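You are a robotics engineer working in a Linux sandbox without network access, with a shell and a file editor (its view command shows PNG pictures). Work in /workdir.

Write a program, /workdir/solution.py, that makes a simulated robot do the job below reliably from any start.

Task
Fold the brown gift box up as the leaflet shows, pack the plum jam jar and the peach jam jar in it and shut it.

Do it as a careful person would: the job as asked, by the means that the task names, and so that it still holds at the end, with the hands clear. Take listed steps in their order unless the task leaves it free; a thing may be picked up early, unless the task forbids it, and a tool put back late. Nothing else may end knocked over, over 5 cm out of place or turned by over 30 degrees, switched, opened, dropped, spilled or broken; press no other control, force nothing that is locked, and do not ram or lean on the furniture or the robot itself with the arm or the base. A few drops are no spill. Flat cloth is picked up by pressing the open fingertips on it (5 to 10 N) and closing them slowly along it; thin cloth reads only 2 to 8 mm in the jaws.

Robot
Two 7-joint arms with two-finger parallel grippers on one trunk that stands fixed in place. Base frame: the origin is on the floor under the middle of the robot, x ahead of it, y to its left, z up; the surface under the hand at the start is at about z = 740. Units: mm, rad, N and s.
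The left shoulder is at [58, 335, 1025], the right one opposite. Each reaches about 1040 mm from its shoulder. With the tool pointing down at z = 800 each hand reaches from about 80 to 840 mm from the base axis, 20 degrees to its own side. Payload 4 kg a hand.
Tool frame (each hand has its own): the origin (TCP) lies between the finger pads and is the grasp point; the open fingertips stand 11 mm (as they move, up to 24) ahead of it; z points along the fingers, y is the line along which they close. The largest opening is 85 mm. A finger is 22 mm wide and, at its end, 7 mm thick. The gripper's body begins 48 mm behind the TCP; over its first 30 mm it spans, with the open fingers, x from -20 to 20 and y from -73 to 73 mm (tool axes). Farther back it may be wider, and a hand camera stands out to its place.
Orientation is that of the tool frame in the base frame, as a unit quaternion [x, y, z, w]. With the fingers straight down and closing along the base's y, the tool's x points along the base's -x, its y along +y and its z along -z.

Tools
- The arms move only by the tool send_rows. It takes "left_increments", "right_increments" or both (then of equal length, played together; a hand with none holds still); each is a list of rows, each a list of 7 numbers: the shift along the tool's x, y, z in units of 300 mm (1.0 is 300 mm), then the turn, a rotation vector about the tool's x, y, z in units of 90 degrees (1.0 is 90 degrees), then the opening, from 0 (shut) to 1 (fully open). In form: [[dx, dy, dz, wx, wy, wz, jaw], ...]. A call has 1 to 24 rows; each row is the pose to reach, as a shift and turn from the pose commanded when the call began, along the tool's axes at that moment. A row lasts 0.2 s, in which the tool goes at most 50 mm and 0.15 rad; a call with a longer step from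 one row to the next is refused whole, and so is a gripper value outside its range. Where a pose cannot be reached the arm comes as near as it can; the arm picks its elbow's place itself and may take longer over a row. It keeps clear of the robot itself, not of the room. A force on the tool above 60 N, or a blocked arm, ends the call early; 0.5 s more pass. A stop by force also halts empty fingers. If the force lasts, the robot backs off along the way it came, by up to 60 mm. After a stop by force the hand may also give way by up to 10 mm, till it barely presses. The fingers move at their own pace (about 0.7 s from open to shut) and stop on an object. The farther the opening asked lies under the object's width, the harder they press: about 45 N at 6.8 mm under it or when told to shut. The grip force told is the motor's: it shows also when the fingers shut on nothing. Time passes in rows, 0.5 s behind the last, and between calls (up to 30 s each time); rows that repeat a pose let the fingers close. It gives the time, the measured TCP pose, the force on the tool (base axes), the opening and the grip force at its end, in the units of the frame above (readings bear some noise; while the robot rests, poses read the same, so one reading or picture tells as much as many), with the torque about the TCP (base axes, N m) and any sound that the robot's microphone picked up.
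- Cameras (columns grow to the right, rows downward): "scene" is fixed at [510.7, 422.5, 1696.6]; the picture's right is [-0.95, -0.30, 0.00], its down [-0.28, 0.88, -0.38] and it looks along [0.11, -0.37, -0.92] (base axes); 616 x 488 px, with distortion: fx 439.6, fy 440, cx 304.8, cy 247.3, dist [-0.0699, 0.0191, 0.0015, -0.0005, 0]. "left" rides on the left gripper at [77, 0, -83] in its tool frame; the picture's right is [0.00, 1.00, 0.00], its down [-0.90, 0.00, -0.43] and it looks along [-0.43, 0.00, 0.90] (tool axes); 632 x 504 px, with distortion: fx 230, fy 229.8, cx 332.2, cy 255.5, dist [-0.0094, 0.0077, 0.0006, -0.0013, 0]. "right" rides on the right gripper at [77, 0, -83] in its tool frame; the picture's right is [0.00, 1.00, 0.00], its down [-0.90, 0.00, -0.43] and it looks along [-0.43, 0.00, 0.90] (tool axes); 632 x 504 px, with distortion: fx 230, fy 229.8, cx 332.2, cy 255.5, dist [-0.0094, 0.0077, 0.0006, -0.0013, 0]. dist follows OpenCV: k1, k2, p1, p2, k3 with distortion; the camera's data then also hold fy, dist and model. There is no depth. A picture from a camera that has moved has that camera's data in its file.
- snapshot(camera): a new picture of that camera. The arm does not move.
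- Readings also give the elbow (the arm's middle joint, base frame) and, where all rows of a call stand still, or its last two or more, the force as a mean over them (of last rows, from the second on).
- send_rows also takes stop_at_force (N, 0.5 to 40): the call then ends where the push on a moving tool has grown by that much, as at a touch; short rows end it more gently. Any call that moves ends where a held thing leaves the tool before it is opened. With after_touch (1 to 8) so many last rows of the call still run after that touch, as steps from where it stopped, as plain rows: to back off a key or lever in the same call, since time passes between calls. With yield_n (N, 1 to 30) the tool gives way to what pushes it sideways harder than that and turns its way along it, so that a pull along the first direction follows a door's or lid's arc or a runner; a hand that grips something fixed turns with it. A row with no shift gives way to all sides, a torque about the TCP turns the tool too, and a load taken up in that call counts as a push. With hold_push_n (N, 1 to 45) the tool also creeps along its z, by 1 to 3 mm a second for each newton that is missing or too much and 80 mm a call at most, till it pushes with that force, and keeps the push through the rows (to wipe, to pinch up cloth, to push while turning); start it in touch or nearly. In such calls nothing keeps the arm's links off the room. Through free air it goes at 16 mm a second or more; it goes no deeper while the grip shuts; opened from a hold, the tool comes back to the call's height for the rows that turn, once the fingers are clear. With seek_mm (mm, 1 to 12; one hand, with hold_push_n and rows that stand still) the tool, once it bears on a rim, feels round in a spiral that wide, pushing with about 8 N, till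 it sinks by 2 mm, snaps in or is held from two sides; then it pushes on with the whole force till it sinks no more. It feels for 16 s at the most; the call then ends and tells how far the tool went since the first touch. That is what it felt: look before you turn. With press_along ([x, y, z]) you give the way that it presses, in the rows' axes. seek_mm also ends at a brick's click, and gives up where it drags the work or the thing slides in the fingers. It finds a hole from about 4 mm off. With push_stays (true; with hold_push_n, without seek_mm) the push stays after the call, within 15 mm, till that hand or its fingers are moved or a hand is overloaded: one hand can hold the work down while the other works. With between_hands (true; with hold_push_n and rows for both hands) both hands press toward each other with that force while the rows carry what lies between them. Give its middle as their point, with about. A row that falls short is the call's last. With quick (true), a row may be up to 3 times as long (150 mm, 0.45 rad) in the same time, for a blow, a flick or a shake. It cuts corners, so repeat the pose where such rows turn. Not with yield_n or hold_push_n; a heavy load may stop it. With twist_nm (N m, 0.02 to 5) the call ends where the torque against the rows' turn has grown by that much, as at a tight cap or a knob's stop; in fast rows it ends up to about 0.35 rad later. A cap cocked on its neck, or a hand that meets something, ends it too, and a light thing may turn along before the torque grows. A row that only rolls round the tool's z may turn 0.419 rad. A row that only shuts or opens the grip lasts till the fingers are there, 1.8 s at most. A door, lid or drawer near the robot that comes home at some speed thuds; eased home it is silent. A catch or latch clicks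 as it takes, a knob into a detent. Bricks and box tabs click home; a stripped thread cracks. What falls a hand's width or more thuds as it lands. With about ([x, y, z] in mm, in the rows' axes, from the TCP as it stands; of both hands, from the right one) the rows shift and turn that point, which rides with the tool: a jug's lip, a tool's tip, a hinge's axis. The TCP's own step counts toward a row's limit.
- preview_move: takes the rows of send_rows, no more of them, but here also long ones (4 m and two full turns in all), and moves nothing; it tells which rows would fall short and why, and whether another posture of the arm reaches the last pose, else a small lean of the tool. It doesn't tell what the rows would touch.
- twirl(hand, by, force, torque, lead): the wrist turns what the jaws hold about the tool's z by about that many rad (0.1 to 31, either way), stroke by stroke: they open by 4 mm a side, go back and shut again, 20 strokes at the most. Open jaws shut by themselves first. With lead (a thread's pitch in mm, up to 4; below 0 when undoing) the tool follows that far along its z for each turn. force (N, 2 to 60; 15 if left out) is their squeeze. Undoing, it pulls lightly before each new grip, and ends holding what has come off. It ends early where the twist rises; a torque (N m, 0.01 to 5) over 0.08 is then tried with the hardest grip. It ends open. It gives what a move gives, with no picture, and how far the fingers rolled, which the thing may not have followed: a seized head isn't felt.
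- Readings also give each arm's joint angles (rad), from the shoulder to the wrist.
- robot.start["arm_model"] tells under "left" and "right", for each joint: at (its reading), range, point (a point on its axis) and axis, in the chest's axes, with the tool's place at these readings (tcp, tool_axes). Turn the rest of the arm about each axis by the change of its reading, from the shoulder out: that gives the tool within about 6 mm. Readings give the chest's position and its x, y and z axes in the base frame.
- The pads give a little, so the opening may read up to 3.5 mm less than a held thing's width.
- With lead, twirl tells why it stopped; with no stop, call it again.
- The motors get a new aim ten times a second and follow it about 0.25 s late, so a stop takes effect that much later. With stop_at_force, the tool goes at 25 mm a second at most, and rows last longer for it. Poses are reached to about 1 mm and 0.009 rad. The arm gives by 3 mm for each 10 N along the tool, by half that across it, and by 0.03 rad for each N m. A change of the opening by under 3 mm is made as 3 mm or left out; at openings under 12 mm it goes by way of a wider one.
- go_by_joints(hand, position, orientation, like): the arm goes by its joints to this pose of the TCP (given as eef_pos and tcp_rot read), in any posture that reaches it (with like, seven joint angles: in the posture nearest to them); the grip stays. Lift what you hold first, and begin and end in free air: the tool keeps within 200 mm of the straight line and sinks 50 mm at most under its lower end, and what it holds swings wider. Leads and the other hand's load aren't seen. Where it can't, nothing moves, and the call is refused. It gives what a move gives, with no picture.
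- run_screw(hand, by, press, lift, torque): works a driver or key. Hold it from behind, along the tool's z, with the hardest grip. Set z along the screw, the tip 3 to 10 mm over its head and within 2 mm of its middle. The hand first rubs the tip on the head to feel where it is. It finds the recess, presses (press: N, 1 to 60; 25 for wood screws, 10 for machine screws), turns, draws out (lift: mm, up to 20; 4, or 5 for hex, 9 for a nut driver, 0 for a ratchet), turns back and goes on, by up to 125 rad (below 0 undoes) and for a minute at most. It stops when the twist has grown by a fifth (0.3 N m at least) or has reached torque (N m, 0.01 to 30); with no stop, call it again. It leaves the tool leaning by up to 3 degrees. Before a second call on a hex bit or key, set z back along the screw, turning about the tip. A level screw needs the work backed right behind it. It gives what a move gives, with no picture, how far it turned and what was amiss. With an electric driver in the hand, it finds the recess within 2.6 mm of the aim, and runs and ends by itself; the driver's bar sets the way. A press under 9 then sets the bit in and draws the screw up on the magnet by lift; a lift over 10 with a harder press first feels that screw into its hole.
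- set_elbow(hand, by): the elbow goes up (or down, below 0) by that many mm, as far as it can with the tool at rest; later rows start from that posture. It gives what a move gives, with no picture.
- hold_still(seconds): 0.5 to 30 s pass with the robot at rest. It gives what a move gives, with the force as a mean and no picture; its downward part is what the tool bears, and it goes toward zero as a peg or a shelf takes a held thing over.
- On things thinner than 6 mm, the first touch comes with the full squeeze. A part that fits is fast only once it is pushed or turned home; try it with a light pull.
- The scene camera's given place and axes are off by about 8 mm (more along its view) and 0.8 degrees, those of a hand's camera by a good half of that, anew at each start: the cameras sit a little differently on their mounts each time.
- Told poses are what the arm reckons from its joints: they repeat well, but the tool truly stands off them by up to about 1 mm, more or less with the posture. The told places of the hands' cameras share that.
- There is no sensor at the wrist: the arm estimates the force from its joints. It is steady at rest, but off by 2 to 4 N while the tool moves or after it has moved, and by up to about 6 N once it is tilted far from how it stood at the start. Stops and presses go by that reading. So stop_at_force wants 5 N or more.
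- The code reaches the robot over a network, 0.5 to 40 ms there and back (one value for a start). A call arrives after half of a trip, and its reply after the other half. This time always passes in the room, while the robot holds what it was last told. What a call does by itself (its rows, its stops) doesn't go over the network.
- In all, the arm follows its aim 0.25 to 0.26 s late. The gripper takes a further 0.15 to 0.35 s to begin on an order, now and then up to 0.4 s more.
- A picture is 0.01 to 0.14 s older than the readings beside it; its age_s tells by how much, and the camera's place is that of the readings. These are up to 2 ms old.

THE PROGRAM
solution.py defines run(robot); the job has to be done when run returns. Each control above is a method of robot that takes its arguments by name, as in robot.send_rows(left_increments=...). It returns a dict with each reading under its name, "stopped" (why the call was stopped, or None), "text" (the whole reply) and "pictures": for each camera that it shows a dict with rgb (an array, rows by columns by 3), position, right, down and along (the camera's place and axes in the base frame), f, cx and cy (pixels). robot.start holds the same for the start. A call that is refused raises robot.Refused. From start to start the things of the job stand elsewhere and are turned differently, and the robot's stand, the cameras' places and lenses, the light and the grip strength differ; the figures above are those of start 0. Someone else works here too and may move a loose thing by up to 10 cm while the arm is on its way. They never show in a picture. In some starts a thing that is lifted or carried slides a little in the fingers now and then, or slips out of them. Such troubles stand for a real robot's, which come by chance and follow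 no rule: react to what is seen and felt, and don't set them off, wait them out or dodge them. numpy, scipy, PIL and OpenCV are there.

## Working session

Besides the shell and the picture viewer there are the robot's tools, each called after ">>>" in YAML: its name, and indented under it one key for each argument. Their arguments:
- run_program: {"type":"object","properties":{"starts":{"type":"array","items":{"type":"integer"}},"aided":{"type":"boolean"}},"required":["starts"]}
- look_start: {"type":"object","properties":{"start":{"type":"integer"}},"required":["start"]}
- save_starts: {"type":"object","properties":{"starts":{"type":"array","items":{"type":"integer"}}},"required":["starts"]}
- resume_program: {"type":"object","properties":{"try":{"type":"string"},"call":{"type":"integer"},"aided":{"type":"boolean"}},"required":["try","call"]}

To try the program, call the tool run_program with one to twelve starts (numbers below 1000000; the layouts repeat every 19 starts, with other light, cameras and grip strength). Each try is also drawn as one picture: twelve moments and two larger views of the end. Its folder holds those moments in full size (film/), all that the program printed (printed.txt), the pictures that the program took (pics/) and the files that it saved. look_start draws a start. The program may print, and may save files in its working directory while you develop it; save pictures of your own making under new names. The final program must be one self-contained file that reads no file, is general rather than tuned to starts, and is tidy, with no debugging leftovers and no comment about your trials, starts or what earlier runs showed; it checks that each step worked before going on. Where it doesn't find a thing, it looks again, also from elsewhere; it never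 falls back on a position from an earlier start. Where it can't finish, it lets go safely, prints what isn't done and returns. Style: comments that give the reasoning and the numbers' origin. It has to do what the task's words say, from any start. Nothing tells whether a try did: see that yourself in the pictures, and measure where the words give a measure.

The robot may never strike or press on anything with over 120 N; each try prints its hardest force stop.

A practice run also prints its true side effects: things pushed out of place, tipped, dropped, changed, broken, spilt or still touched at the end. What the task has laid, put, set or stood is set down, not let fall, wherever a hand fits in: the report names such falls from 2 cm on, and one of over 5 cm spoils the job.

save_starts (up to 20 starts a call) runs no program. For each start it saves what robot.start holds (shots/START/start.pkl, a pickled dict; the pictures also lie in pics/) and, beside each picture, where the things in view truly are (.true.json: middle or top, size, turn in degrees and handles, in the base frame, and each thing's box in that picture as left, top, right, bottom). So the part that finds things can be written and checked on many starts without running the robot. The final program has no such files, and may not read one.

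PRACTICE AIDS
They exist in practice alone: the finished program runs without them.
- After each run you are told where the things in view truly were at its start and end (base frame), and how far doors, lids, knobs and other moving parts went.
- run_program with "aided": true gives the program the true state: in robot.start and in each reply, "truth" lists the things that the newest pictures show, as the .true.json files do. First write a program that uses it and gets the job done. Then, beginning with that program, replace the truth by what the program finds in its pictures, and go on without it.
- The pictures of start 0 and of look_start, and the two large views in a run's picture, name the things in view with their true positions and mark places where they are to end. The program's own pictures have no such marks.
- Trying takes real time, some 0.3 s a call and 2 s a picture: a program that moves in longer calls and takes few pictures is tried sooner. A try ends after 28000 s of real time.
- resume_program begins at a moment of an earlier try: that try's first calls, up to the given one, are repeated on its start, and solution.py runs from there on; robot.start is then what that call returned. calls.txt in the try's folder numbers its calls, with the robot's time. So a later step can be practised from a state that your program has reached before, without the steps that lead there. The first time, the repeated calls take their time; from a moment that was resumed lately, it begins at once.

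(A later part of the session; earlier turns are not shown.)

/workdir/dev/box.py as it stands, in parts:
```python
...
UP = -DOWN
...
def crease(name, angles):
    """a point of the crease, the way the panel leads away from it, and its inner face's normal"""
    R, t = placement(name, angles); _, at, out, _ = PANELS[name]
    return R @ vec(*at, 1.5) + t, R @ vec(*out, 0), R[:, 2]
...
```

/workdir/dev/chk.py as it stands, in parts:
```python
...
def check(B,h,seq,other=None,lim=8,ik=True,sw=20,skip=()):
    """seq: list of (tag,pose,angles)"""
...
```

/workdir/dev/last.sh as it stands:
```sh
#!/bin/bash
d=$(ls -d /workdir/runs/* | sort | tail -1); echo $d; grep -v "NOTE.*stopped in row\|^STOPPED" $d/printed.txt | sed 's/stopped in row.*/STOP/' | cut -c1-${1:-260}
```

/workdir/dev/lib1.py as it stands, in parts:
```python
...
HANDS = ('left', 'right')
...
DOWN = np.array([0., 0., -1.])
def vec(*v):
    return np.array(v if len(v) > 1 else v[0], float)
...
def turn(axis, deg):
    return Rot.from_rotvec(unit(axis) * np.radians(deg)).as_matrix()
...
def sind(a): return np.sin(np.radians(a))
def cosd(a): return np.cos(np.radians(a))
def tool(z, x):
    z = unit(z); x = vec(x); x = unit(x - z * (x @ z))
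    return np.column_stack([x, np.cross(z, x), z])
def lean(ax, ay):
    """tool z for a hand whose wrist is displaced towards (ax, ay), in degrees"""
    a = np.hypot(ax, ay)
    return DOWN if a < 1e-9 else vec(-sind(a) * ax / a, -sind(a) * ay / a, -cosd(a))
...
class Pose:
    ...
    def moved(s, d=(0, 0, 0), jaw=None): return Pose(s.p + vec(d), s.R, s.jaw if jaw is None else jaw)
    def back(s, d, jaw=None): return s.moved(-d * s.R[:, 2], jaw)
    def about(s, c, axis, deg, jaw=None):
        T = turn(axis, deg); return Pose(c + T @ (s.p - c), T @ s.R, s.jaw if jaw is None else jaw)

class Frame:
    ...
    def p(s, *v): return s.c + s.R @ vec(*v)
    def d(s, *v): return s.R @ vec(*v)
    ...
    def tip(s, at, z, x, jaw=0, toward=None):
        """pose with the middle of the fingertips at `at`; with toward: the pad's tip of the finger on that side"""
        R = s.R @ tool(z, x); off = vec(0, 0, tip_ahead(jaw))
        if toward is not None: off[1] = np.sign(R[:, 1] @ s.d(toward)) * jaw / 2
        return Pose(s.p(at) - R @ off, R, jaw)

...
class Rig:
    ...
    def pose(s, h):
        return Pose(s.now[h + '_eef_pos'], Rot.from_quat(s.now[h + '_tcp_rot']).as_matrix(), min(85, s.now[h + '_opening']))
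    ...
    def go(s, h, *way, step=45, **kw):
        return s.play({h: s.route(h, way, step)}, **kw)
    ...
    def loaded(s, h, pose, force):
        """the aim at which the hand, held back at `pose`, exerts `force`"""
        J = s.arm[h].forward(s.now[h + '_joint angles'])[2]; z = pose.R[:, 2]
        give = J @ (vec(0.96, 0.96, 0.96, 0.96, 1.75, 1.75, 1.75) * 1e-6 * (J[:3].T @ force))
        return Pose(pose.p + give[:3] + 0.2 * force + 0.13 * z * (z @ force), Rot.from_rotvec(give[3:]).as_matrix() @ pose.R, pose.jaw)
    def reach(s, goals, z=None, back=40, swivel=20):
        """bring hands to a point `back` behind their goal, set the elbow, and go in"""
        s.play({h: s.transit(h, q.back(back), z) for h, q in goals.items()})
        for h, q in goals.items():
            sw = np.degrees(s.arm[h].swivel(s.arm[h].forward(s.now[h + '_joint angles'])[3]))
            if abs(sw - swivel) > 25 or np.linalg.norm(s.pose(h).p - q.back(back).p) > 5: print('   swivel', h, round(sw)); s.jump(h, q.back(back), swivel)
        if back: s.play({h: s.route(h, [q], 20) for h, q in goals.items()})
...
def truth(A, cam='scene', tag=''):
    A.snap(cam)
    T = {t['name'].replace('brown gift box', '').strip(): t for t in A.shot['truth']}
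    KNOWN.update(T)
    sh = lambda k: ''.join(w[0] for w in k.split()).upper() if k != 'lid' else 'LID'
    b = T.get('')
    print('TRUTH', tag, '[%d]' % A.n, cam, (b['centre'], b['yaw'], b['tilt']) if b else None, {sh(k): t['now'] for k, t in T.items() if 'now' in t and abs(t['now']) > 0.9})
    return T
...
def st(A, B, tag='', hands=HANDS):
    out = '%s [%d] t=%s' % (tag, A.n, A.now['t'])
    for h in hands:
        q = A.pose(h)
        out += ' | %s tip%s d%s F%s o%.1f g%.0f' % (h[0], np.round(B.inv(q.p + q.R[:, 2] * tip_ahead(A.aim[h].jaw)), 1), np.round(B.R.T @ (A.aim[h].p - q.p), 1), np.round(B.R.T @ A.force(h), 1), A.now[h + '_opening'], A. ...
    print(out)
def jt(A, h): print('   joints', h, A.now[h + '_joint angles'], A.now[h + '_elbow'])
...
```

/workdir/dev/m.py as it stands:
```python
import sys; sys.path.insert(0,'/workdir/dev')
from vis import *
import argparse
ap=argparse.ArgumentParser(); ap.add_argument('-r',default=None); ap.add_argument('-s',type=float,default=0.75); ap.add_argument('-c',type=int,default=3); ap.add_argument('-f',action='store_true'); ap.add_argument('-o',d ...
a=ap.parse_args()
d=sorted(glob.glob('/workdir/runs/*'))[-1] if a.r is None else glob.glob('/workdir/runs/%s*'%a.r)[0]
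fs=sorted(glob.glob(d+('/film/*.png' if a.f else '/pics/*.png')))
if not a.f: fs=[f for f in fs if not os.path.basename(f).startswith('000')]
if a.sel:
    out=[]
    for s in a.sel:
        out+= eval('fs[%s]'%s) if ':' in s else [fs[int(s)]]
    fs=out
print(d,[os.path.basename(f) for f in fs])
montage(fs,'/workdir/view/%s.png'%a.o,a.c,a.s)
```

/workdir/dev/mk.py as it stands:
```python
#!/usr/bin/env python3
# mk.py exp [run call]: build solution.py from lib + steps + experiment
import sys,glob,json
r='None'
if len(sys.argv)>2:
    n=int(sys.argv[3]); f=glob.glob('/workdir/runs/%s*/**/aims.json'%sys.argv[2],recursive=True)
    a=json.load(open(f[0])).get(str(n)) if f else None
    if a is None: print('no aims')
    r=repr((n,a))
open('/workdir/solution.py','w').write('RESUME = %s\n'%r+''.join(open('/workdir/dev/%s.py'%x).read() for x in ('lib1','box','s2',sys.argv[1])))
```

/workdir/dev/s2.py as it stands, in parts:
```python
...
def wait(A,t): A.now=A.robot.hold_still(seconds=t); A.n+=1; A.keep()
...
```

```bash
cd /workdir; cat > dev/s3.py <<'E'
SIDE={'left':-1,'right':1}; OTHER={'left':'right','right':'left'}
def wall_grip(B,h,jaw,th=90):
    sx=SIDE[h]; H,o,n=crease('front',{'front':th}); X=vec(sx,0,0)
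    q=B.tip(H+40*o+42*X,-(cosd(30)*o+sind(30)*X),-X,max(jaw,3)); q.jaw=jaw
    return q
def finger_on(B,at,n,z,x):
    """shut fingers whose tip lies against a face at `at`, pushing along n"""
    R=tool(z,x); m=R.T@n
    return B.tip(at-n*(11*abs(m[0])+max(6.5*abs(m[1]),12*abs(m[1])-8*m[2])),z,x)
def ear_path(B,sx,wall):
    E=(wall+' ear',sx); out=[]
    for e in (-35,-15,0,15,30,45,60,75,90,105,118,130,142):
        a={E:e,'front':90,'back':np.interp(e,[0,30,80,140],[79,88,85,72])}
        H,o,n=crease(E,a); U=crease(wall,a)[1]
        z=lean(sx*25,0) if wall=='front' else lean(sx*np.interp(e,[20,110],[45,34]),np.interp(e,[20,110],[0,-29]))
        out.append((e,finger_on(B,H+np.interp(e,[0,60],[33,29])*o+27*U-1.5*n,n,z,(-sx,0,0.5)),a))
    return out
def chain(sx,t,r): return {('outer',sx):t,('top',sx):r/2,('inner',sx):r/2}
ROLL=[(245,30,0,55),(175,32,0,55),(150,55,0,50),(125,78,20,48),(100,92,45,45),(70,88,58,42)]
CRIMP=[(58,36,32),(51,28,34),(45,20,34),(39,12,33),(34,5,30),(28,0,26),(22,0,23),(16,0,22)]
def roll_path(B,sx,Y=-10):
    out=[B.tip((sx*x,Y,z),lean(sx*t,0),(0,-1,0),j,toward=(-sx,0,0)) for x,z,j,t in ROLL]
    return out+[B.tip((sx*95,Y,z),lean(sx*t,0),(0,-1,0),j,toward=(sx,0,0)) for j,t,z in CRIMP]
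E
cat > dev/t1.py <<'E'
exec(open('/workdir/dev/chk.py').read()); exec(open('/workdir/dev/s3.py').read())
B=Frame(490,220,-90)
for h in HANDS:
    sx=SIDE[h]; H=wall_grip(B,OTHER[h],0); print('=====',h)
    full={'front':90,'back':90,**{(k,s):90 for k in ('front ear','back ear','outer','top','inner') for s in (-1,1)}}
    check(B,OTHER[h],[('hold',wall_grip(B,OTHER[h],3),full),('open',wall_grip(B,OTHER[h],26,83),full)],skip=('front',))
    for w in ('front','back'):
        check(B,h,[(e,q,{**a,('front ear',sx):85} if w=='back' else a) for e,q,a in ear_path(B,sx,w)][::2],other=H,lim=6)
    a={**full,'back':85}
    st_=[(21,11),(21,11),(45,25),(60,35),(75,40),(85,65),(90,90),(90,105),(90,118),(90,128),(90,138),(90,150),(90,160),(90,170)]
    check(B,h,[(s,q,{**a,**chain(sx,*s)}) for s,q in zip(st_,roll_path(B,sx))],other=H,lim=6,sw=35)
E
python3 dev/t1.py | cut -c1-210
```

```text
===== left
hold |  q[ 0.5  0.9 -0.4  1.6 -0.2  0.3  1. ] sw20 w[ 436   11 1070] | link/topR 6.2 | link/innerR 5.4
open |  q[ 0.5  0.8 -0.5  1.7  0.2  0.2  0.7] sw20 w[ 396   11 1068] | link/topR 6.6 | link/innerR 6.3
-35 |  q[-0.8  0.7 -0.5  2.1 -0.2  0.5  2. ] sw20 w[ 401  467 1071] | f-/front earL -1.4 | other 86
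0 |  q[-0.8  0.7 -0.5  2.  -0.1  0.6  2. ] sw20 w[ 422  484 1071] | f-/front earL -0.0 | other 103
30 |  q[-0.7  0.8 -0.5  2.  -0.1  0.6  2. ] sw20 w[ 438  486 1071] | f-/front earL 1.8 | other 104
60 |  q[-0.7  0.8 -0.5  1.9 -0.1  0.6  2. ] sw20 w[ 454  477 1071] | f-/front earL -0.0 | other 96
90 |  q[-0.6  0.8 -0.5  1.9 -0.1  0.6  2. ] sw20 w[ 465  463 1071] | f+/front earL -0.0 | f-/front earL -0.0 | other 82
118 |  q[-0.6  0.8 -0.5  1.9 -0.2  0.6  1.9] sw20 w[ 468  449 1071] | f+/front earL 0.0 | other 69
142 |  q[-0.6  0.8 -0.5  1.9 -0.2  0.6  1.9] sw20 w[ 466  438 1071] | f+/front earL 2.2 | other 57
-35 |  q[-0.6  1.1 -0.4  1.4 -0.4  1.1  2.2] sw20 w[582 562 997] | f+/back earL -1.4 | f-/back earL 2.3 | cam/wingL 3.5 | other 161
0 |  q[-0.7  1.1 -0.4  1.4 -0.4  1.1  2.3] sw20 w[ 565  579 1001] | f+/back earL -1.5 | other 166
30 |  q[-0.7  1.  -0.4  1.6 -0.5  1.   2.3] sw20 w[ 524  575 1009] | f+/back earL 1.6 | other 153
60 |  q[-0.8  0.9 -0.4  1.8 -0.6  0.7  2.6] sw20 w[ 459  549 1017] | f+/back earL 0.0 | other 129
90 |  q[-0.9  0.9 -0.5  2.1 -1.   0.4  3. ] sw25 w[ 399  514 1016] | f+/back earL 0.0 | f-/back earL 1.1 | other 105
118 |  q[-0.8  0.9 -0.4  2.2  1.5 -0.4  0.5] sw20 w[ 369  483 1012] | f+/back earL 1.2 | f-/back earL 0.0 | other 83
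142 |  q[-0.7  0.9 -0.4  2.2  1.5 -0.4  0.5] sw20 w[ 377  470 1012] | f+/back earL 2.8 | f-/back earL 0.0 | other 71
(21, 11) |  q[-1.1  1.2 -0.6  1.3 -0.1  1.4 -2.4] sw35 w[480 738 961] | other 275
(21, 11) |  q[-1.   1.2 -0.6  1.5 -0.2  1.2 -2.4] sw35 w[480 668 963] | f+/innerL 1.4 | f-/innerL -1.5 | link/innerL -0.8 | other 206
(45, 25) |  q[-1.   1.1 -0.7  1.6 -0.2  1.1 -2.5] sw35 w[ 480  626 1009] | f-/innerL -0.8 | other 181
(60, 35) |  q[-1.   1.  -0.7  1.7 -0.2  1.  -2.6] sw35 w[ 480  600 1034] | f-/innerL -1.3 | other 160
(75, 40) |  q[-1.   1.  -0.7  1.7 -0.2  0.9 -2.6] sw35 w[ 480  570 1050] | f-/innerL -1.0 | other 136
(85, 65) |  q[-0.9  1.  -0.8  1.8 -0.1  0.8 -2.7] sw35 w[ 480  532 1053] | f-/innerL 0.9 | other 107
(90, 90) |  q[-0.8  0.9 -0.8  1.8 -0.   0.7 -2.9] sw35 w[ 480  485 1055] | f+/outerL 0.5 | f-/innerL -1.1 | other 83
(90, 105) |  q[-0.7  0.8 -0.7  1.9  0.   0.7 -3. ] sw29 w[ 480  448 1077] | f+/outerL 0.5 | f-/innerL -0.7 | other 74
(90, 118) |  q[-0.5  0.7 -0.5  1.9 -0.1  0.6 -3. ] sw19 w[ 480  407 1093] | f+/outerL 0.5 | f-/innerL -1.1 | other 67
(90, 128) |  q[-0.2  0.6 -0.2  1.9 -0.1  0.6 -3. ] sw8 w[ 480  365 1102] | f+/outerL 0.5 | f-/innerL -1.4 | other 65
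(90, 138) |  q[ 0.   0.6  0.1  1.9 -0.2  0.6 -3. ] sw-1 w[ 480  328 1103] | f+/outerL 0.5 | f-/innerL -1.3 | other 66
(90, 150) |  q[ 0.2  0.6  0.2  1.9 -0.3  0.6 -3. ] sw-8 w[ 480  302 1099] | f+/outerL 0.5 | f+/topL 2.4 | f-/innerL -1.2 | link/outerL 4.1 | link/topL 4.0 | other 53
(90, 160) |  q[ 0.2  0.6  0.2  1.9 -0.3  0.6 -3. ] sw-7 w[ 480  305 1096] | f+/outerL 0.5 | f-/innerL -1.5 | link/outerL 2.5 | link/topL 3.9 | other 56
(90, 170) |  q[ 0.2  0.6  0.2  1.9 -0.3  0.6 -3. ] sw-7 w[ 480  308 1096] | f+/outerL 0.5 | f-/innerL -1.3 | link/outerL 2.5 | link/topL 4.1 | other 59
===== right
hold |  q[-0.6  0.7 -0.5  2.  -0.3  0.6  2.1] sw20 w[ 436  429 1070] | link/topL 6.2 | link/innerL 5.4
open |  q[-0.7  0.7 -0.5  2.2 -0.5  0.4  2.3] sw20 w[ 396  429 1068] | link/topL 6.6 | link/innerL 6.3
-35 |  q[ 0.4  0.8 -0.5  1.8  0.   0.3  0.8] sw20 w[ 402  -27 1071] | f+/front earR -1.4 | other 86
0 |  q[ 0.4  0.8 -0.5  1.8 -0.   0.3  0.9] sw20 w[ 423  -44 1071] | f+/front earR 0.0 | other 103
30 |  q[ 0.4  0.8 -0.5  1.7 -0.   0.4  1. ] sw20 w[ 438  -46 1071] | f+/front earR 1.8 | other 104
60 |  q[ 0.4  0.9 -0.4  1.7 -0.   0.4  1. ] sw20 w[ 455  -37 1071] | f+/front earR 0.0 | other 96
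90 |  q[ 0.4  0.9 -0.4  1.6 -0.   0.4  1. ] sw20 w[ 465  -23 1071] | f+/front earR -0.0 | f-/front earR -0.0 | other 82
118 |  q[ 0.4  0.9 -0.4  1.6 -0.   0.5  0.9] sw20 w[ 468   -9 1071] | f-/front earR 0.0 | other 69
142 |  q[ 0.4  0.9 -0.4  1.6 -0.   0.5  0.9] sw20 w[ 466    2 1071] | f-/front earR 2.2 | other 57
-35 |  q[ 0.2  1.1 -0.4  1.4 -0.8  0.6  1.9] sw20 w[ 583 -122  997] | f+/back earR 2.3 | f-/back earR -1.4 | cam/wingR 3.5 | other 161
0 |  q[ 0.1  1.  -0.4  1.5 -0.9  0.5  2. ] sw20 w[ 565 -139 1001] | f-/back earR -1.5 | other 166
30 |  q[ 0.2  1.  -0.4  1.6 -1.   0.4  2.2] sw20 w[ 525 -135 1009] | f-/back earR 1.6 | other 153
60 |  q[ 0.2  0.9 -0.5  1.8  1.2 -0.2 -0.1] sw23 w[ 459 -109 1017] | f-/back earR 0.0 | other 129
90 |  q[ 0.3  0.9 -0.4  1.9  0.  -0.3  1. ] sw20 w[ 399  -74 1016] | f+/back earR 1.1 | f-/back earR -0.0 | other 105
118 |  q[ 0.5  0.9 -0.4  1.9 -0.3 -0.5  1.3] sw20 w[ 369  -43 1012] | f+/back earR 0.0 | f-/back earR 1.2 | other 83
142 |  q[ 0.5  0.9 -0.4  1.9 -0.4 -0.4  1.3] sw20 w[ 377  -31 1012] | f+/back earR -0.0 | f-/back earR 2.8 | other 71
(21, 11) |  q[-0.4  1.1 -0.7  1.9 -1.   0.4 -2.1] sw35 w[ 480 -298  961] | other 275
(21, 11) |  q[-0.2  1.1 -0.7  1.9 -1.2  0.4 -2. ] sw35 w[ 480 -228  963] | f+/innerR -1.5 | f-/innerR 1.4 | link/innerR -0.8 | other 206
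(45, 25) |  q[-0.1  1.  -0.7  1.9 -1.   0.3 -2.4] sw35 w[ 480 -186 1009] | f+/innerR -0.8 | other 181
(60, 35) |  q[-0.1  1.  -0.7  1.8 -0.8  0.3 -2.7] sw35 w[ 480 -160 1034] | f+/innerR -1.3 | other 160
(75, 40) |  q[-0.   1.  -0.7  1.8 -0.6  0.3 -3. ] sw33 w[ 480 -130 1050] | f+/innerR -1.0 | other 136
(85, 65) |  q[ 0.2  0.9 -0.6  1.7 -0.7  0.3 -3. ] sw26 w[ 480  -92 1053] | f+/innerR 0.9 | other 107
(90, 90) |  q[ 0.4  0.9 -0.2  1.6 -0.9  0.4 -3. ] sw12 w[ 480  -45 1055] | f+/innerR -1.1 | f-/outerR 0.5 | other 83
(90, 105) | MISS 1 q[ 0.9  0.9  0.4  1.6 -1.1  0.8 -3. ] sw-16 w[ 479   -9 1077] | f+/innerR -0.7 | f-/outerR 0.5 | other 74
(90, 118) | MISS 10 q[ 1.3  1.1  1.1  1.5 -1.4  1.2 -3. ] sw-55 w[ 477   22 1089] | f+/innerR -1.1 | f-/outerR 0.5 | other 67
(90, 128) | MISS 34 q[ 1.3  1.3  1.4  1.5 -1.5  1.4 -3. ] sw-69 w[ 470   36 1091] | f+/innerR -1.4 | f-/outerR 0.5 | other 65
(90, 138) | MISS 55 q[ 1.4  1.3  1.5  1.5 -1.5  1.5 -3. ] sw-77 w[ 464   50 1092] | f+/innerR -1.3 | f-/outerR 0.5 | other 66
(90, 150) | MISS 69 q[ 1.4  1.4  1.6  1.4 -1.5  1.6 -3. ] sw-83 w[ 461   61 1091] | f+/innerR -1.2 | f-/outerR 0.5 | f-/topR 2.4 | link/outerR 4.1 | link/topR 4.0 | other 53
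(90, 160) | MISS 67 q[ 1.4  1.4  1.6  1.4 -1.5  1.5 -3. ] sw-83 w[ 461   60 1089] | f+/innerR -1.5 | f-/outerR 0.5 | link/outerR 2.5 | link/topR 3.9 | other 56
(90, 170) | MISS 66 q[ 1.4  1.4  1.6  1.4 -1.5  1.6 -3. ] sw-83 w[ 462   59 1088] | f+/innerR -1.3 | f-/outerR 0.5 | link/outerR 2.5 | link/topR 4.1 | other 59
```

```bash
cd /workdir; python3 - <<'E'
s=open('dev/s3.py').read()
s=s.replace("[45,34])","[49,36])").replace("[0,-29]","[0,-26]").replace("z,(-sx,0,0.5))","z,UP)")
s=s.replace("def roll_path(B,sx,Y=-10):","def roll_path(B,sx,Y=-12):")
s=s.replace("lean(sx*t,0),(0,-1,0),j,toward=(-sx","*tilted(sx*t),j,toward=(-sx").replace("lean(sx*t,0),(0,-1,0),j,toward=(sx","*tilted(sx*t),j,toward=(sx")
s=s.replace("def roll_path","""def tilted(t,f=14):
    R=turn((0,1,0),t)@turn((1,0,0),f); return R@DOWN,R@vec(0,1,0)
def roll_path""")
open('dev/s3.py','w').write(s)
s=open('dev/t1.py').read()
s=s.replace("('front','back'):","('back',):").replace("[::2]","[::3]").replace("roll_path(B,sx))],","roll_path(B,sx))][1::2],").replace("    check(B,OTHER","    #")
open('dev/t1.py','w').write(s)
E
python3 dev/t1.py | cut -c1-210
```

```text
===== left
-35 |  q[-0.6  1.1 -0.4  1.3 -0.5  1.1  2.3] sw20 w[582 578 980] | f+/back earL -1.5 | f-/back earL 1.9 | other 169
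15 |  q[-0.7  1.1 -0.4  1.4 -0.5  1.1  2.3] sw20 w[553 597 986] | f+/back earL 1.0 | other 173
60 |  q[-0.8  1.  -0.4  1.8 -0.6  0.8  2.3] sw20 w[ 466  562 1007] | f+/back earL 0.1 | other 137
105 |  q[-0.8  0.9 -0.4  2.1 -1.2  0.5  2.7] sw20 w[ 389  506 1013] | f+/back earL -0.0 | f-/back earL 2.1 | other 103
142 |  q[-0.7  0.9 -0.4  2.1 -1.4  0.4  2.8] sw20 w[ 392  482 1013] | f+/back earL 1.6 | f-/back earL -0.0 | other 86
(21, 11) |  q[-1.2  1.1 -0.7  1.7 -0.4  0.9  0.9] sw35 w[397 660 958] | f+/innerL -1.5 | f-/innerL 1.3 | link/innerL -1.5 | other 203
(60, 35) |  q[-1.1  1.  -0.7  1.9 -0.4  0.7  0.8] sw35 w[ 397  592 1027] | f+/innerL -1.4 | other 157
(85, 65) |  q[-1.   0.9 -0.8  2.  -0.4  0.5  0.7] sw35 w[ 398  525 1046] | f+/innerL -1.3 | other 105
(90, 105) |  q[-0.9  0.8 -0.8  2.1  0.3  0.3 -0. ] sw35 w[ 398  443 1069] | f+/innerL -1.5 | f-/front earL 2.3 | f-/outerL -0.7 | other 73
(90, 128) |  q[-0.7  0.8 -0.9  2.2  1.2  0.4 -1.1] sw35 w[ 398  363 1092] | f+/innerL -1.3 | f-/front earL 2.9 | f-/outerL -0.1 | other 65
(90, 150) |  q[-0.5  0.8 -0.9  2.2  1.4  0.6 -1.4] sw35 w[ 398  301 1089] | f+/innerL -1.5 | f-/outerL 0.5 | f-/topL 2.0 | link/front earL 5.7 | link/outerL 2.5 | link/topL 3.3 | other 52
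(90, 170) |  q[-0.6  0.8 -0.9  2.2  1.4  0.6 -1.4] sw35 w[ 397  307 1086] | f+/innerL -1.5 | f-/outerL 0.5 | link/front earL 5.5 | link/outerL 2.5 | link/topL 3.9 | other 57
===== right
-35 |  q[ 0.1  1.1 -0.4  1.4 -1.   0.6  2.1] sw20 w[ 582 -138  980] | f+/back earR 1.9 | f-/back earR -1.5 | other 169
15 |  q[ 0.1  1.  -0.4  1.6 -1.1  0.6  2.2] sw20 w[ 553 -157  986] | f-/back earR 1.0 | other 173
60 |  q[ 0.2  1.  -0.5  1.8  1.3 -0.2 -0.4] sw24 w[ 466 -122 1007] | f-/back earR 0.1 | other 137
105 |  q[ 0.4  0.9 -0.4  1.9 -0.1 -0.4  0.5] sw20 w[ 390  -66 1013] | f+/back earR 2.1 | f-/back earR -0.0 | other 103
142 |  q[ 0.4  0.9 -0.4  1.9 -0.2 -0.4  0.6] sw20 w[ 392  -42 1013] | f+/back earR 0.0 | f-/back earR 1.6 | other 86
(21, 11) |  q[-0.2  1.1 -0.7  2.1  0.7 -0.5 -0.9] sw35 w[ 397 -220  958] | f+/innerR 1.3 | f-/innerR -1.5 | link/innerR -1.5 | other 203
(60, 35) |  q[-0.   0.9 -0.8  2.1  0.3 -0.3 -0.7] sw35 w[ 397 -152 1027] | f-/innerR -1.4 | other 157
(85, 65) |  q[ 0.1  0.9 -0.8  1.9 -0.5 -0.2 -0.1] sw35 w[ 398  -85 1045] | f-/innerR -1.3 | other 105
(90, 105) | MISS 1 q[ 0.4  0.8 -0.5  1.8  1.1  0.2 -1.8] sw22 w[ 398   -3 1069] | f+/front earR 2.3 | f+/outerR -0.7 | f-/innerR -1.5 | other 73
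(90, 128) |  q[ 0.5  1.  -0.7  1.5  1.1  0.8 -1.7] sw35 w[ 398   77 1092] | f+/front earR 2.9 | f+/outerR -0.1 | f-/innerR -1.3 | other 65
(90, 150) |  q[ 0.6  1.  -0.7  1.3  1.   1.  -1.6] sw35 w[ 398  139 1089] | f+/outerR 0.5 | f+/topR 2.0 | f-/innerR -1.5 | link/front earR 5.7 | link/outerR 2.5 | link/topR 3.3 | other 52
(90, 170) |  q[ 0.6  1.  -0.7  1.3  1.   1.  -1.6] sw35 w[ 397  133 1086] | f+/outerR 0.5 | f-/innerR -1.5 | link/front earR 5.5 | link/outerR 2.5 | link/topR 3.9 | other 57
```

```bash
cd /workdir; sed -i "s/('lib1','box','s2',sys.argv\[1\])/('lib1','box','s2','s3',sys.argv[1])/" dev/mk.py
cat >> dev/s3.py <<'E'
def take_wall(A,B,h,other_goal,z=880):
    w=OTHER[h]
    A.reach({h:wall_grip(B,h,26,83),w:other_goal},z=z,back=60)
    G=wall_grip(B,h,0); A.go(h,wall_grip(B,h,0,86),wall_grip(B,h,0,86),G,G,A.loaded(h,G,DOWN*10),A.loaded(h,G,DOWN*20)); st(A,B,'wall held')
def leave_wall(A,B,h):
    G=wall_grip(B,h,0); A.go(h,G,wall_grip(B,h,0,84),*[wall_grip(B,h,26,84)]*3); A.go(h,wall_grip(B,h,26,84).back(80))
def ears(A,B,h):
    sx=SIDE[h]; P=[q for _,q,_ in ear_path(B,sx,'front')]; Q=[q for _,q,_ in ear_path(B,sx,'back')]
    take_wall(A,B,OTHER[h],P[0]); jt(A,h)
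    A.go(h,*P,step=12); wait(A,4); st(A,B,'front ear'); truth(A,h)
    far=Q[0].moved(B.d(sx*60,0,5))
    A.go(h,*P[:6:-1],P[7].moved(B.d(sx*25,0,0)),far.moved(B.d(0,-60,0)),far,Q[0]); jt(A,h); st(A,B,'behind')
    A.go(h,*Q,step=12); wait(A,4); st(A,B,'back ear'); jt(A,h); truth(A,h)
    A.go(h,*Q[:6:-1],Q[7].moved(B.d(sx*25,0,0)),Q[7].moved(B.d(sx*80,-20,60))); truth(A,h,'free')
def side_lift(A,B,h):
    sx=SIDE[h]
    def W(x,z): return B.tip((sx*x,0,z),lean(sx*6,0),(0,1,0),30,toward=(sx,0,0))
    A.reach({h:W(228,3)},back=40); A.go(h,W(228,-1),W(228,-3)); z0=min(1.5,A.pose(h).p[2]-W(228,0).p[2]); jt(A,h); print('table',z0)
    def E(t,r):
        H,o,n=crease(('inner',sx),chain(sx,t,r)); p=H+59*o
        return W(sx*p[0]-np.interp(t,[0,20],[4,2]),p[2]-1.5+z0-0.7)
    A.go(h,W(226,z0-0.7),E(0,0),E(0,0),step=4); st(A,B,'poked'); truth(A,h)
    A.go(h,*[E(*s) for s in ((1,1),(2.5,3),(5,6),(10,13),(20,22))],step=6); st(A,B,'20'); truth(A,h)
    A.go(h,*[E(*s) for s in ((30,30),(42,39),(54,46))],step=10); st(A,B,'54'); truth(A,h)
    A.go(h,*[E(*s) for s in ((42,39),(30,30),(22,16))],E(22,16).moved(B.d(sx*45,0,10)),step=20); truth(A,h,'free')
E
cat > dev/e12.py <<'E'
def run(robot):
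    A=Rig(robot); B=Frame(505,224.5,-88.3)
    ears(A,B,'left'); leave_wall(A,B,'right')
    ears(A,B,'right')
    side_lift(A,B,'right')
E
python3 dev/mk.py e12 024 38
```

```text
(no output)
```

>>> resume_program:
  try: "024_start3"
  call: 38
  aided: true

```text
start 3: the program ran to its end; ended at 153 s after 38 calls; force stops 0; side effects: gift box front is still touched; picture: runs/025_start3/film.png
truly, at the start (base frame, mm): brown gift box middle [572.0, 196.0, 741.0], turned -90.0 degrees; plum jam jar middle [549.0, -171.0, 763.0], turned -87.0 degrees; brown gift box inside top [576.0, 196.0, 743.0], turned -90.0 degrees; peach jam jar middle [636.0, -196.0, 763.0], turned -86.0 degrees; brown gift box left front ear middle [488.0, 310.0, 741.0], turned to -0.0 degrees (shut 90.0, open 0.0); brown gift box front wall middle [487.0, 197.0, 741.0], turned to 0.0 degrees (shut 90.0, open 0.0); brown gift box left outer wall middle [573.0, 321.0, 741.0], turned to -0.0 degrees (shut 90.0, open 0.0); brown gift box left wall top middle [573.0, 356.0, 741.0], turned to 0.0 degrees (shut 90.0, open 0.0); brown gift box left inner wall middle [573.0, 390.0, 741.0], turned to 0.0 degrees (shut 90.0, open 0.0); brown gift box right inner wall middle [571.0, 2.0, 741.0], turned to 0.0 degrees (shut 90.0, open 0.0); brown gift box right front ear middle [487.0, 83.0, 741.0], turned to -0.0 degrees (shut 90.0, open 0.0); brown gift box left back ear middle [657.0, 310.0, 741.0], turned to 0.0 degrees (shut 90.0, open 0.0); brown gift box back wall middle [658.0, 196.0, 741.0], turned to -0.0 degrees (shut 90.0, open 0.0); brown gift box right wall top middle [571.0, 36.0, 741.0], turned to 0.0 degrees (shut 90.0, open 0.0); brown gift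 box right outer wall middle [571.0, 71.0, 741.0], turned to -0.0 degrees (shut 90.0, open 0.0); brown gift box right back ear middle [656.0, 82.0, 741.0], turned to 0.0 degrees (shut 90.0, open 0.0)
truly, at the end (base frame, mm): brown gift box middle [505.0, 225.0, 742.0], turned -88.0 degrees; plum jam jar middle [549.0, -171.0, 763.0], turned -87.0 degrees; brown gift box inside top [509.0, 225.0, 743.0], turned -88.0 degrees; peach jam jar middle [636.0, -196.0, 763.0], turned -86.0 degrees; brown gift box left front ear middle [471.0, 319.0, 772.0], turned to 77.3 degrees (shut 90.0, open 0.0); brown gift box front wall middle [451.0, 223.0, 773.0], turned to 89.8 degrees (shut 90.0, open 0.0); brown gift box right inner wall middle [512.0, 31.0, 744.0], turned to -0.3 degrees (shut 90.0, open 0.0); brown gift box left back ear middle [544.0, 321.0, 778.0], turned to 77.8 degrees (shut 90.0, open 0.0); brown gift box left outer wall middle [501.0, 350.0, 742.0], turned to 0.3 degrees (shut 90.0, open 0.0); brown gift box right wall top middle [510.0, 65.0, 743.0], turned to -0.2 degrees (shut 90.0, open 0.0); brown gift box left wall top middle [499.0, 385.0, 742.0], turned to 0.5 degrees (shut 90.0, open 0.0); brown gift box back wall middle [570.0, 227.0, 771.0], turned to 70.1 degrees (shut 90.0, open 0.0); brown gift box right outer wall middle [509.0, 100.0, 742.0], turned to 1.7 degrees (shut 90.0, open 0.0); brown gift box right front ear middle [477.0, 129.0, 772.0], turned to 78.4 degrees (shut 90.0, open 0.0); brown gift box right back ear middle [550.0, 132.0, 778.0], turned to 78.8 degrees (shut 90.0, open 0.0); brown gift box right lid wing middle [602.0, 123.0, 850.0], turned to 0.0 degrees (shut 90.0, open 0.0)
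truly, parts that move: brown gift box left front ear turns from 90 (shut) to 0 (open) degrees: -0 at the start, -2.5 to 136.5 on the way, 77.3 at the end; brown gift box front wall turns from 90 (shut) to 0 (open) degrees: 0 at the start, 0 to 135.8 on the way, 89.8 at the end; brown gift box left outer wall turns from 90 (shut) to 0 (open) degrees: -0 at the start, -0 to 0.8 on the way, 0.3 at the end; brown gift box left wall top turns from 90 (shut) to 0 (open) degrees: 0 at the start, 0 to 0.5 on the way, 0.5 at the end; brown gift box left inner wall turns from 90 (shut) to 0 (open) degrees: 0 at the start, 0 to 0 on the way, 0 at the end; brown gift box right inner wall turns from 90 (shut) to 0 (open) degrees: 0 at the start, -0.3 to 13.8 on the way, -0.3 at the end; brown gift box right front ear turns from 90 (shut) to 0 (open) degrees: -0 at the start, -2.5 to 136.2 on the way, 78.4 at the end; brown gift box left back ear turns from 90 (shut) to 0 (open) degrees: 0 at the start, -24.8 to 136.2 on the way, 77.8 at the end
ld [56] t=113.6 | l tip[-41.7 -54.5  41.7] d[-0.1 -1.3 -8.4] F[ 0.1  1.9 21.3] o2.7 g29 | r tip[106.  -88.1  28.4] d[ 0.1 -0.4  0.1] F[0.5 0.2 0.4] o0.0 g27
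   joints right [0.316, 0.876, -0.609, 1.74, 0.312, 0.358, 0.651] [366.9, -236.1, 1297.1]
front ear [58] t=121.7 | l tip[-41.7 -54.6  41.6] d[-0.1 -1.2 -8.3] F[-0.3  1.7 21.6] o2.7 g28 | r tip[ 76.5 -23.7  28.5] d[-0.2 -0.6 -0. ] F[ 1.5  2.2 -0.4] o0.0 g26
TRUTH  [59] right ([505.0, 225.0, 742.0], -88.0, 0) {'RFE': 136.0, 'LFE': 77.4, 'FW': 89.8, 'RBE': -1.0, 'LBE': 77.8, 'BW': 68.4}
   joints right [-0.106, 1.388, -1.047, 1.292, 0.339, 0.531, 1.185] [469.0, -382.1, 1107.1]
behind [60] t=125.3 | l tip[-41.7 -54.6  41.6] d[-0.1 -1.2 -8.3] F[-0.1  1.8 21.7] o2.7 g28 | r tip[106.1  93.1  22.2] d[ 0.4 -0.6 -0.6] F[-0.3  1.5  0.1] o0.0 g26
back ear [62] t=133.5 | l tip[-41.7 -54.7  41.6] d[-0.1 -1.1 -8.3] F[-0.2  1.8 21.4] o2.7 g28 | r tip[72.7 38.6 35. ] d[-0.2  0.3 -0.2] F[-0.5  1.2  2.1] o0.0 g27
   joints right [0.401, 0.932, -0.436, 1.812, -0.162, -0.291, 0.614] [372.1, -203.8, 1278.0]
TRUTH  [63] right ([505.0, 224.0, 742.0], -88.0, 0) {'RBE': 137.4, 'LFE': 77.3, 'FW': 89.8, 'RFE': 78.4, 'BW': 70.8, 'LBE': 77.8}
TRUTH free [65] right ([505.0, 224.0, 742.0], -88.0, 0) {'LFE': 77.3, 'FW': 89.8, 'LBE': 77.8, 'BW': 70.1, 'RBE': 78.8, 'RFE': 78.4}
   joints right [0.583, 0.88, -0.017, 1.471, -0.108, 0.738, -0.483] [332.9, -155.9, 1293.0]
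table -0.4419343213347702
poked [69] t=143.8 | l tip[-41.7 -54.6  41.6] d[-0.  -1.2 -8.2] F[-0.1  2.1 21.2] o2.7 g28 | r tip[207.7   0.5   0.8] d[-4.4 -0.6 -0.4] F[7.1 1.  1.8] o30.8 g3
TRUTH  [70] right ([505.0, 225.0, 742.0], -88.0, 0) {'LFE': 77.3, 'FW': 89.8, 'LBE': 77.8, 'RFE': 78.4, 'RBE': 78.8, 'BW': 70.1}
20 [71] t=147.2 | l tip[-41.8 -54.6  41.6] d[ 0.1 -1.2 -8.2] F[-0.1  1.9 21.2] o2.7 g28 | r tip[186.6   0.6  65.4] d[-1.3 -0.7 -0.4] F[ 3.3 -0.5  1.1] o30.4 g2
TRUTH  [72] right ([505.0, 225.0, 742.0], -88.0, 0) {'RIW': 13.8, 'LFE': 77.3, 'FW': 89.8, 'RWT': 14.8, 'ROW': 16.5, 'LBE': 77.8, 'RFE': 78.4, 'RBE': 78.8, 'BW': 70.1}
54 [73] t=150.2 | l tip[-41.8 -54.6  41.6] d[ 0.1 -1.2 -8.2] F[-0.1  2.  21.6] o2.7 g28 | r tip[104.3   0.  116.4] d[ 0.4 -0.  -0.2] F[-0.3  0.3  0.7] o30.0 g0
TRUTH  [74] right ([505.0, 225.0, 742.0], -88.0, 0) {'LFE': 77.3, 'FW': 89.8, 'LBE': 77.8, 'RBE': 78.8, 'RFE': 78.4, 'BW': 70.1, 'ROW': 1.7}
TRUTH free [76] right ([505.0, 225.0, 742.0], -88.0, 0) {'LFE': 77.3, 'FW': 89.8, 'LBE': 77.8, 'BW': 70.1, 'ROW': 1.7, 'RFE': 78.4, 'RBE': 78.8}
```

```bash
cd /workdir; dev/last.sh 200 | head -28; python3 dev/m.py -s 0.65 -c 4
```

```text
/workdir/runs/025_start3
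   swivel left 46
   jump left like [-0.86  0.62 -0.59  2.02 -0.13  0.74  1.98] 0.0 got [-0.869, 0.623, -0.604, 2.016, -0.112, 0.733, 1.967] t 79.0 [-0.4  0.4 -0.5]
wall held [42] t=82.9 | l tip[-106.2  -88.8   28.5] d[-0.   0.3 -0. ] F[-0.2  0.7  1.7] o0.0 g26 | r tip[ 42.  -53.8  41.4] d[  4.4  -4.2 -15.3] F[-1.4  1.7 20.5] o3.0 g28
   joints left [-0.778, 0.742, -0.569, 2.08, -0.087, 0.536, 1.936] [255.8, 532.0, 1338.0]
front ear [44] t=91.0 | l tip[-76.7 -24.2  28.6] d[ 0.3 -0.1 -0.1] F[-2.1  1.7  2.8] o0.0 g27 | r tip[ 41.9 -53.7  41.3] d[  4.4  -4.3 -15.2] F[-1.2  1.1 20.8] o2.7 g28
TRUTH  [45] left ([505.0, 224.0, 742.0], -88.0, 0) {'LFE': 134.9, 'FW': 89.5, 'RFE': -1.2, 'BW': 76.9, 'RBE': -1.0}
   joints left [-0.77, 1.225, -0.665, 1.288, -0.18, 1.082, 2.051] [338.9, 610.0, 1171.0]
behind [46] t=94.4 | l tip[-106.5   91.6   21.2] d[-0.2  0.7  0.3] F[-0.9  0.5  3. ] o0.0 g26 | r tip[ 42.  -53.6  41.4] d[  4.3  -4.4 -15.2] F[-1.4  1.3 20.5] o2.7 g29
back ear [48] t=102.8 | l tip[-72.6  38.6  35.3] d[ 0.1  0.3 -0.5] F[-1.7  1.3  3.7] o0.0 g26 | r tip[ 42.  -53.6  41.3] d[  4.3  -4.4 -15.1] F[-1.2  1.3 20.7] o2.7 g28
   joints left [-1.005, 1.045, -0.867, 2.093, -0.494, 0.093, 1.925] [247.9, 638.9, 1240.0]
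TRUTH  [49] left ([505.0, 224.0, 741.0], -88.0, 0) {'LBE': 135.4, 'FW': 89.6, 'LFE': 77.4, 'RFE': -1.2, 'BW': 68.5}
TRUTH free [51] left ([505.0, 224.0, 742.0], -88.0, 0) {'FW': 89.6, 'RFE': -1.2, 'BW': 68.5, 'LBE': 77.8, 'RBE': -1.0, 'LFE': 77.4}
wall held [56] t=113.6 | l tip[-41.7 -54.5  41.7] d[-0.1 -1.3 -8.4] F[ 0.1  1.9 21.3] o2.7 g29 | r tip[106.  -88.1  28.4] d[ 0.1 -0.4  0.1] F[0.5 0.2 0.4] o0.0 g27
   joints right [0.316, 0.876, -0.609, 1.74, 0.312, 0.358, 0.651] [366.9, -236.1, 1297.1]
front ear [58] t=121.7 | l tip[-41.7 -54.6  41.6] d[-0.1 -1.2 -8.3] F[-0.3  1.7 21.6] o2.7 g28 | r tip[ 76.5 -23.7  28.5] d[-0.2 -0.6 -0. ] F[ 1.5  2.2 -0.4] o0.0 g26
TRUTH  [59] right ([505.0, 225.0, 742.0], -88.0, 0) {'RFE': 136.0, 'LFE': 77.4, 'FW': 89.8, 'RBE': -1.0, 'LBE': 77.8, 'BW': 68.4}
   joints right [-0.106, 1.388, -1.047, 1.292, 0.339, 0.531, 1.185] [469.0, -382.1, 1107.1]
behind [60] t=125.3 | l tip[-41.7 -54.6  41.6] d[-0.1 -1.2 -8.3] F[-0.1  1.8 21.7] o2.7 g28 | r tip[106.1  93.1  22.2] d[ 0.4 -0.6 -0.6] F[-0.3  1.5  0.1] o0.0 g26
back ear [62] t=133.5 | l tip[-41.7 -54.7  41.6] d[-0.1 -1.1 -8.3] F[-0.2  1.8 21.4] o2.7 g28 | r tip[72.7 38.6 35. ] d[-0.2  0.3 -0.2] F[-0.5  1.2  2.1] o0.0 g27
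   joints right [0.401, 0.932, -0.436, 1.812, -0.162, -0.291, 0.614] [372.1, -203.8, 1278.0]
TRUTH  [63] right ([505.0, 224.0, 742.0], -88.0, 0) {'RBE': 137.4, 'LFE': 77.3, 'FW': 89.8, 'RFE': 78.4, 'BW': 70.8, 'LBE': 77.8}
TRUTH free [65] right ([505.0, 224.0, 742.0], -88.0, 0) {'LFE': 77.3, 'FW': 89.8, 'LBE': 77.8, 'BW': 70.1, 'RBE': 78.8, 'RFE': 78.4}
   joints right [0.583, 0.88, -0.017, 1.471, -0.108, 0.738, -0.483] [332.9, -155.9, 1293.0]
table -0.4419343213347702
poked [69] t=143.8 | l tip[-41.7 -54.6  41.6] d[-0.  -1.2 -8.2] F[-0.1  2.1 21.2] o2.7 g28 | r tip[207.7   0.5   0.8] d[-4.4 -0.6 -0.4] F[7.1 1.  1.8] o30.8 g3
TRUTH  [70] right ([505.0, 225.0, 742.0], -88.0, 0) {'LFE': 77.3, 'FW': 89.8, 'LBE': 77.8, 'RFE': 78.4, 'RBE': 78.8, 'BW': 70.1}
20 [71] t=147.2 | l tip[-41.8 -54.6  41.6] d[ 0.1 -1.2 -8.2] F[-0.1  1.9 21.2] o2.7 g28 | r tip[186.6   0.6  65.4] d[-1.3 -0.7 -0.4] F[ 3.3 -0.5  1.1] o30.4 g2
/workdir/runs/025_start3 ['052_scene.png', '061_left.png', '067_left.png', '069_left.png', '079_right.png', '085_right.png', '087_right.png', '093_right.png', '095_right.png', '098_right.png', '100_right.png']
```

```bash
cd /workdir; python3 - <<'E'
s=open('dev/s3.py').read()
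s=s[:s.index('def side_lift')]
s=s.replace("ROLL=[(245,30,0,55),(175,32,0,55),(150,55,0,50),(125,78,20,48),(100,92,45,45),(70,88,58,42)]","ROLL=[(250,20,0,55),(184,18,0,55),(176,35,0,55),(160,58,0,52),(140,76,15,50),(120,88,32,48),(100,92,46,45),(70,88,58,42)]")
s+='''def side(A,B,h):
    sx=SIDE[h]; o=OTHER[h]; P=roll_path(B,sx); G=wall_grip(B,o,0)
    tipped=lambda t: G.about(B.p(-sx*94,0,0),B.d(0,-sx,0),t)
    A.reach({h:P[0]},back=0,swivel=30); jt(A,h)
    A.go(o,G,*[tipped(t) for t in (3,6,9,12)]); st(A,B,'tipped'); truth(A,h)
    A.go(h,P[1],step=20); A.go(o,*[tipped(t) for t in (9,6,3,0)],A.loaded(o,G,DOWN*10),A.loaded(o,G,DOWN*20)); st(A,B,'under'); truth(A,h)
    for a,b in ((2,5),(5,7),(7,8),(8,9),(9,11),(11,13),(13,16)):
        A.go(h,*P[a:b],step=10); st(A,B,'roll %d'%b,[h]); truth(A,h)
    jt(A,h)
    q=B.tip((sx*89.7,-12,22),*tilted(0),9.7); q.jaw=0
    A.go(h,q,q); st(A,B,'squeezed'); truth(A,h)
    q.jaw=30; A.go(h,q,q,q,q.back(90)); truth(A,h,'free')
'''
open('dev/s3.py','w').write(s)
E
cat > dev/e13.py <<'E'
def run(robot):
    A=Rig(robot); B=Frame(505,224.5,-88.3)
    side(A,B,'right'); leave_wall(A,B,'left'); truth(A,'left')
E
python3 dev/mk.py e13 025 65
```

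```text
(no output)
```

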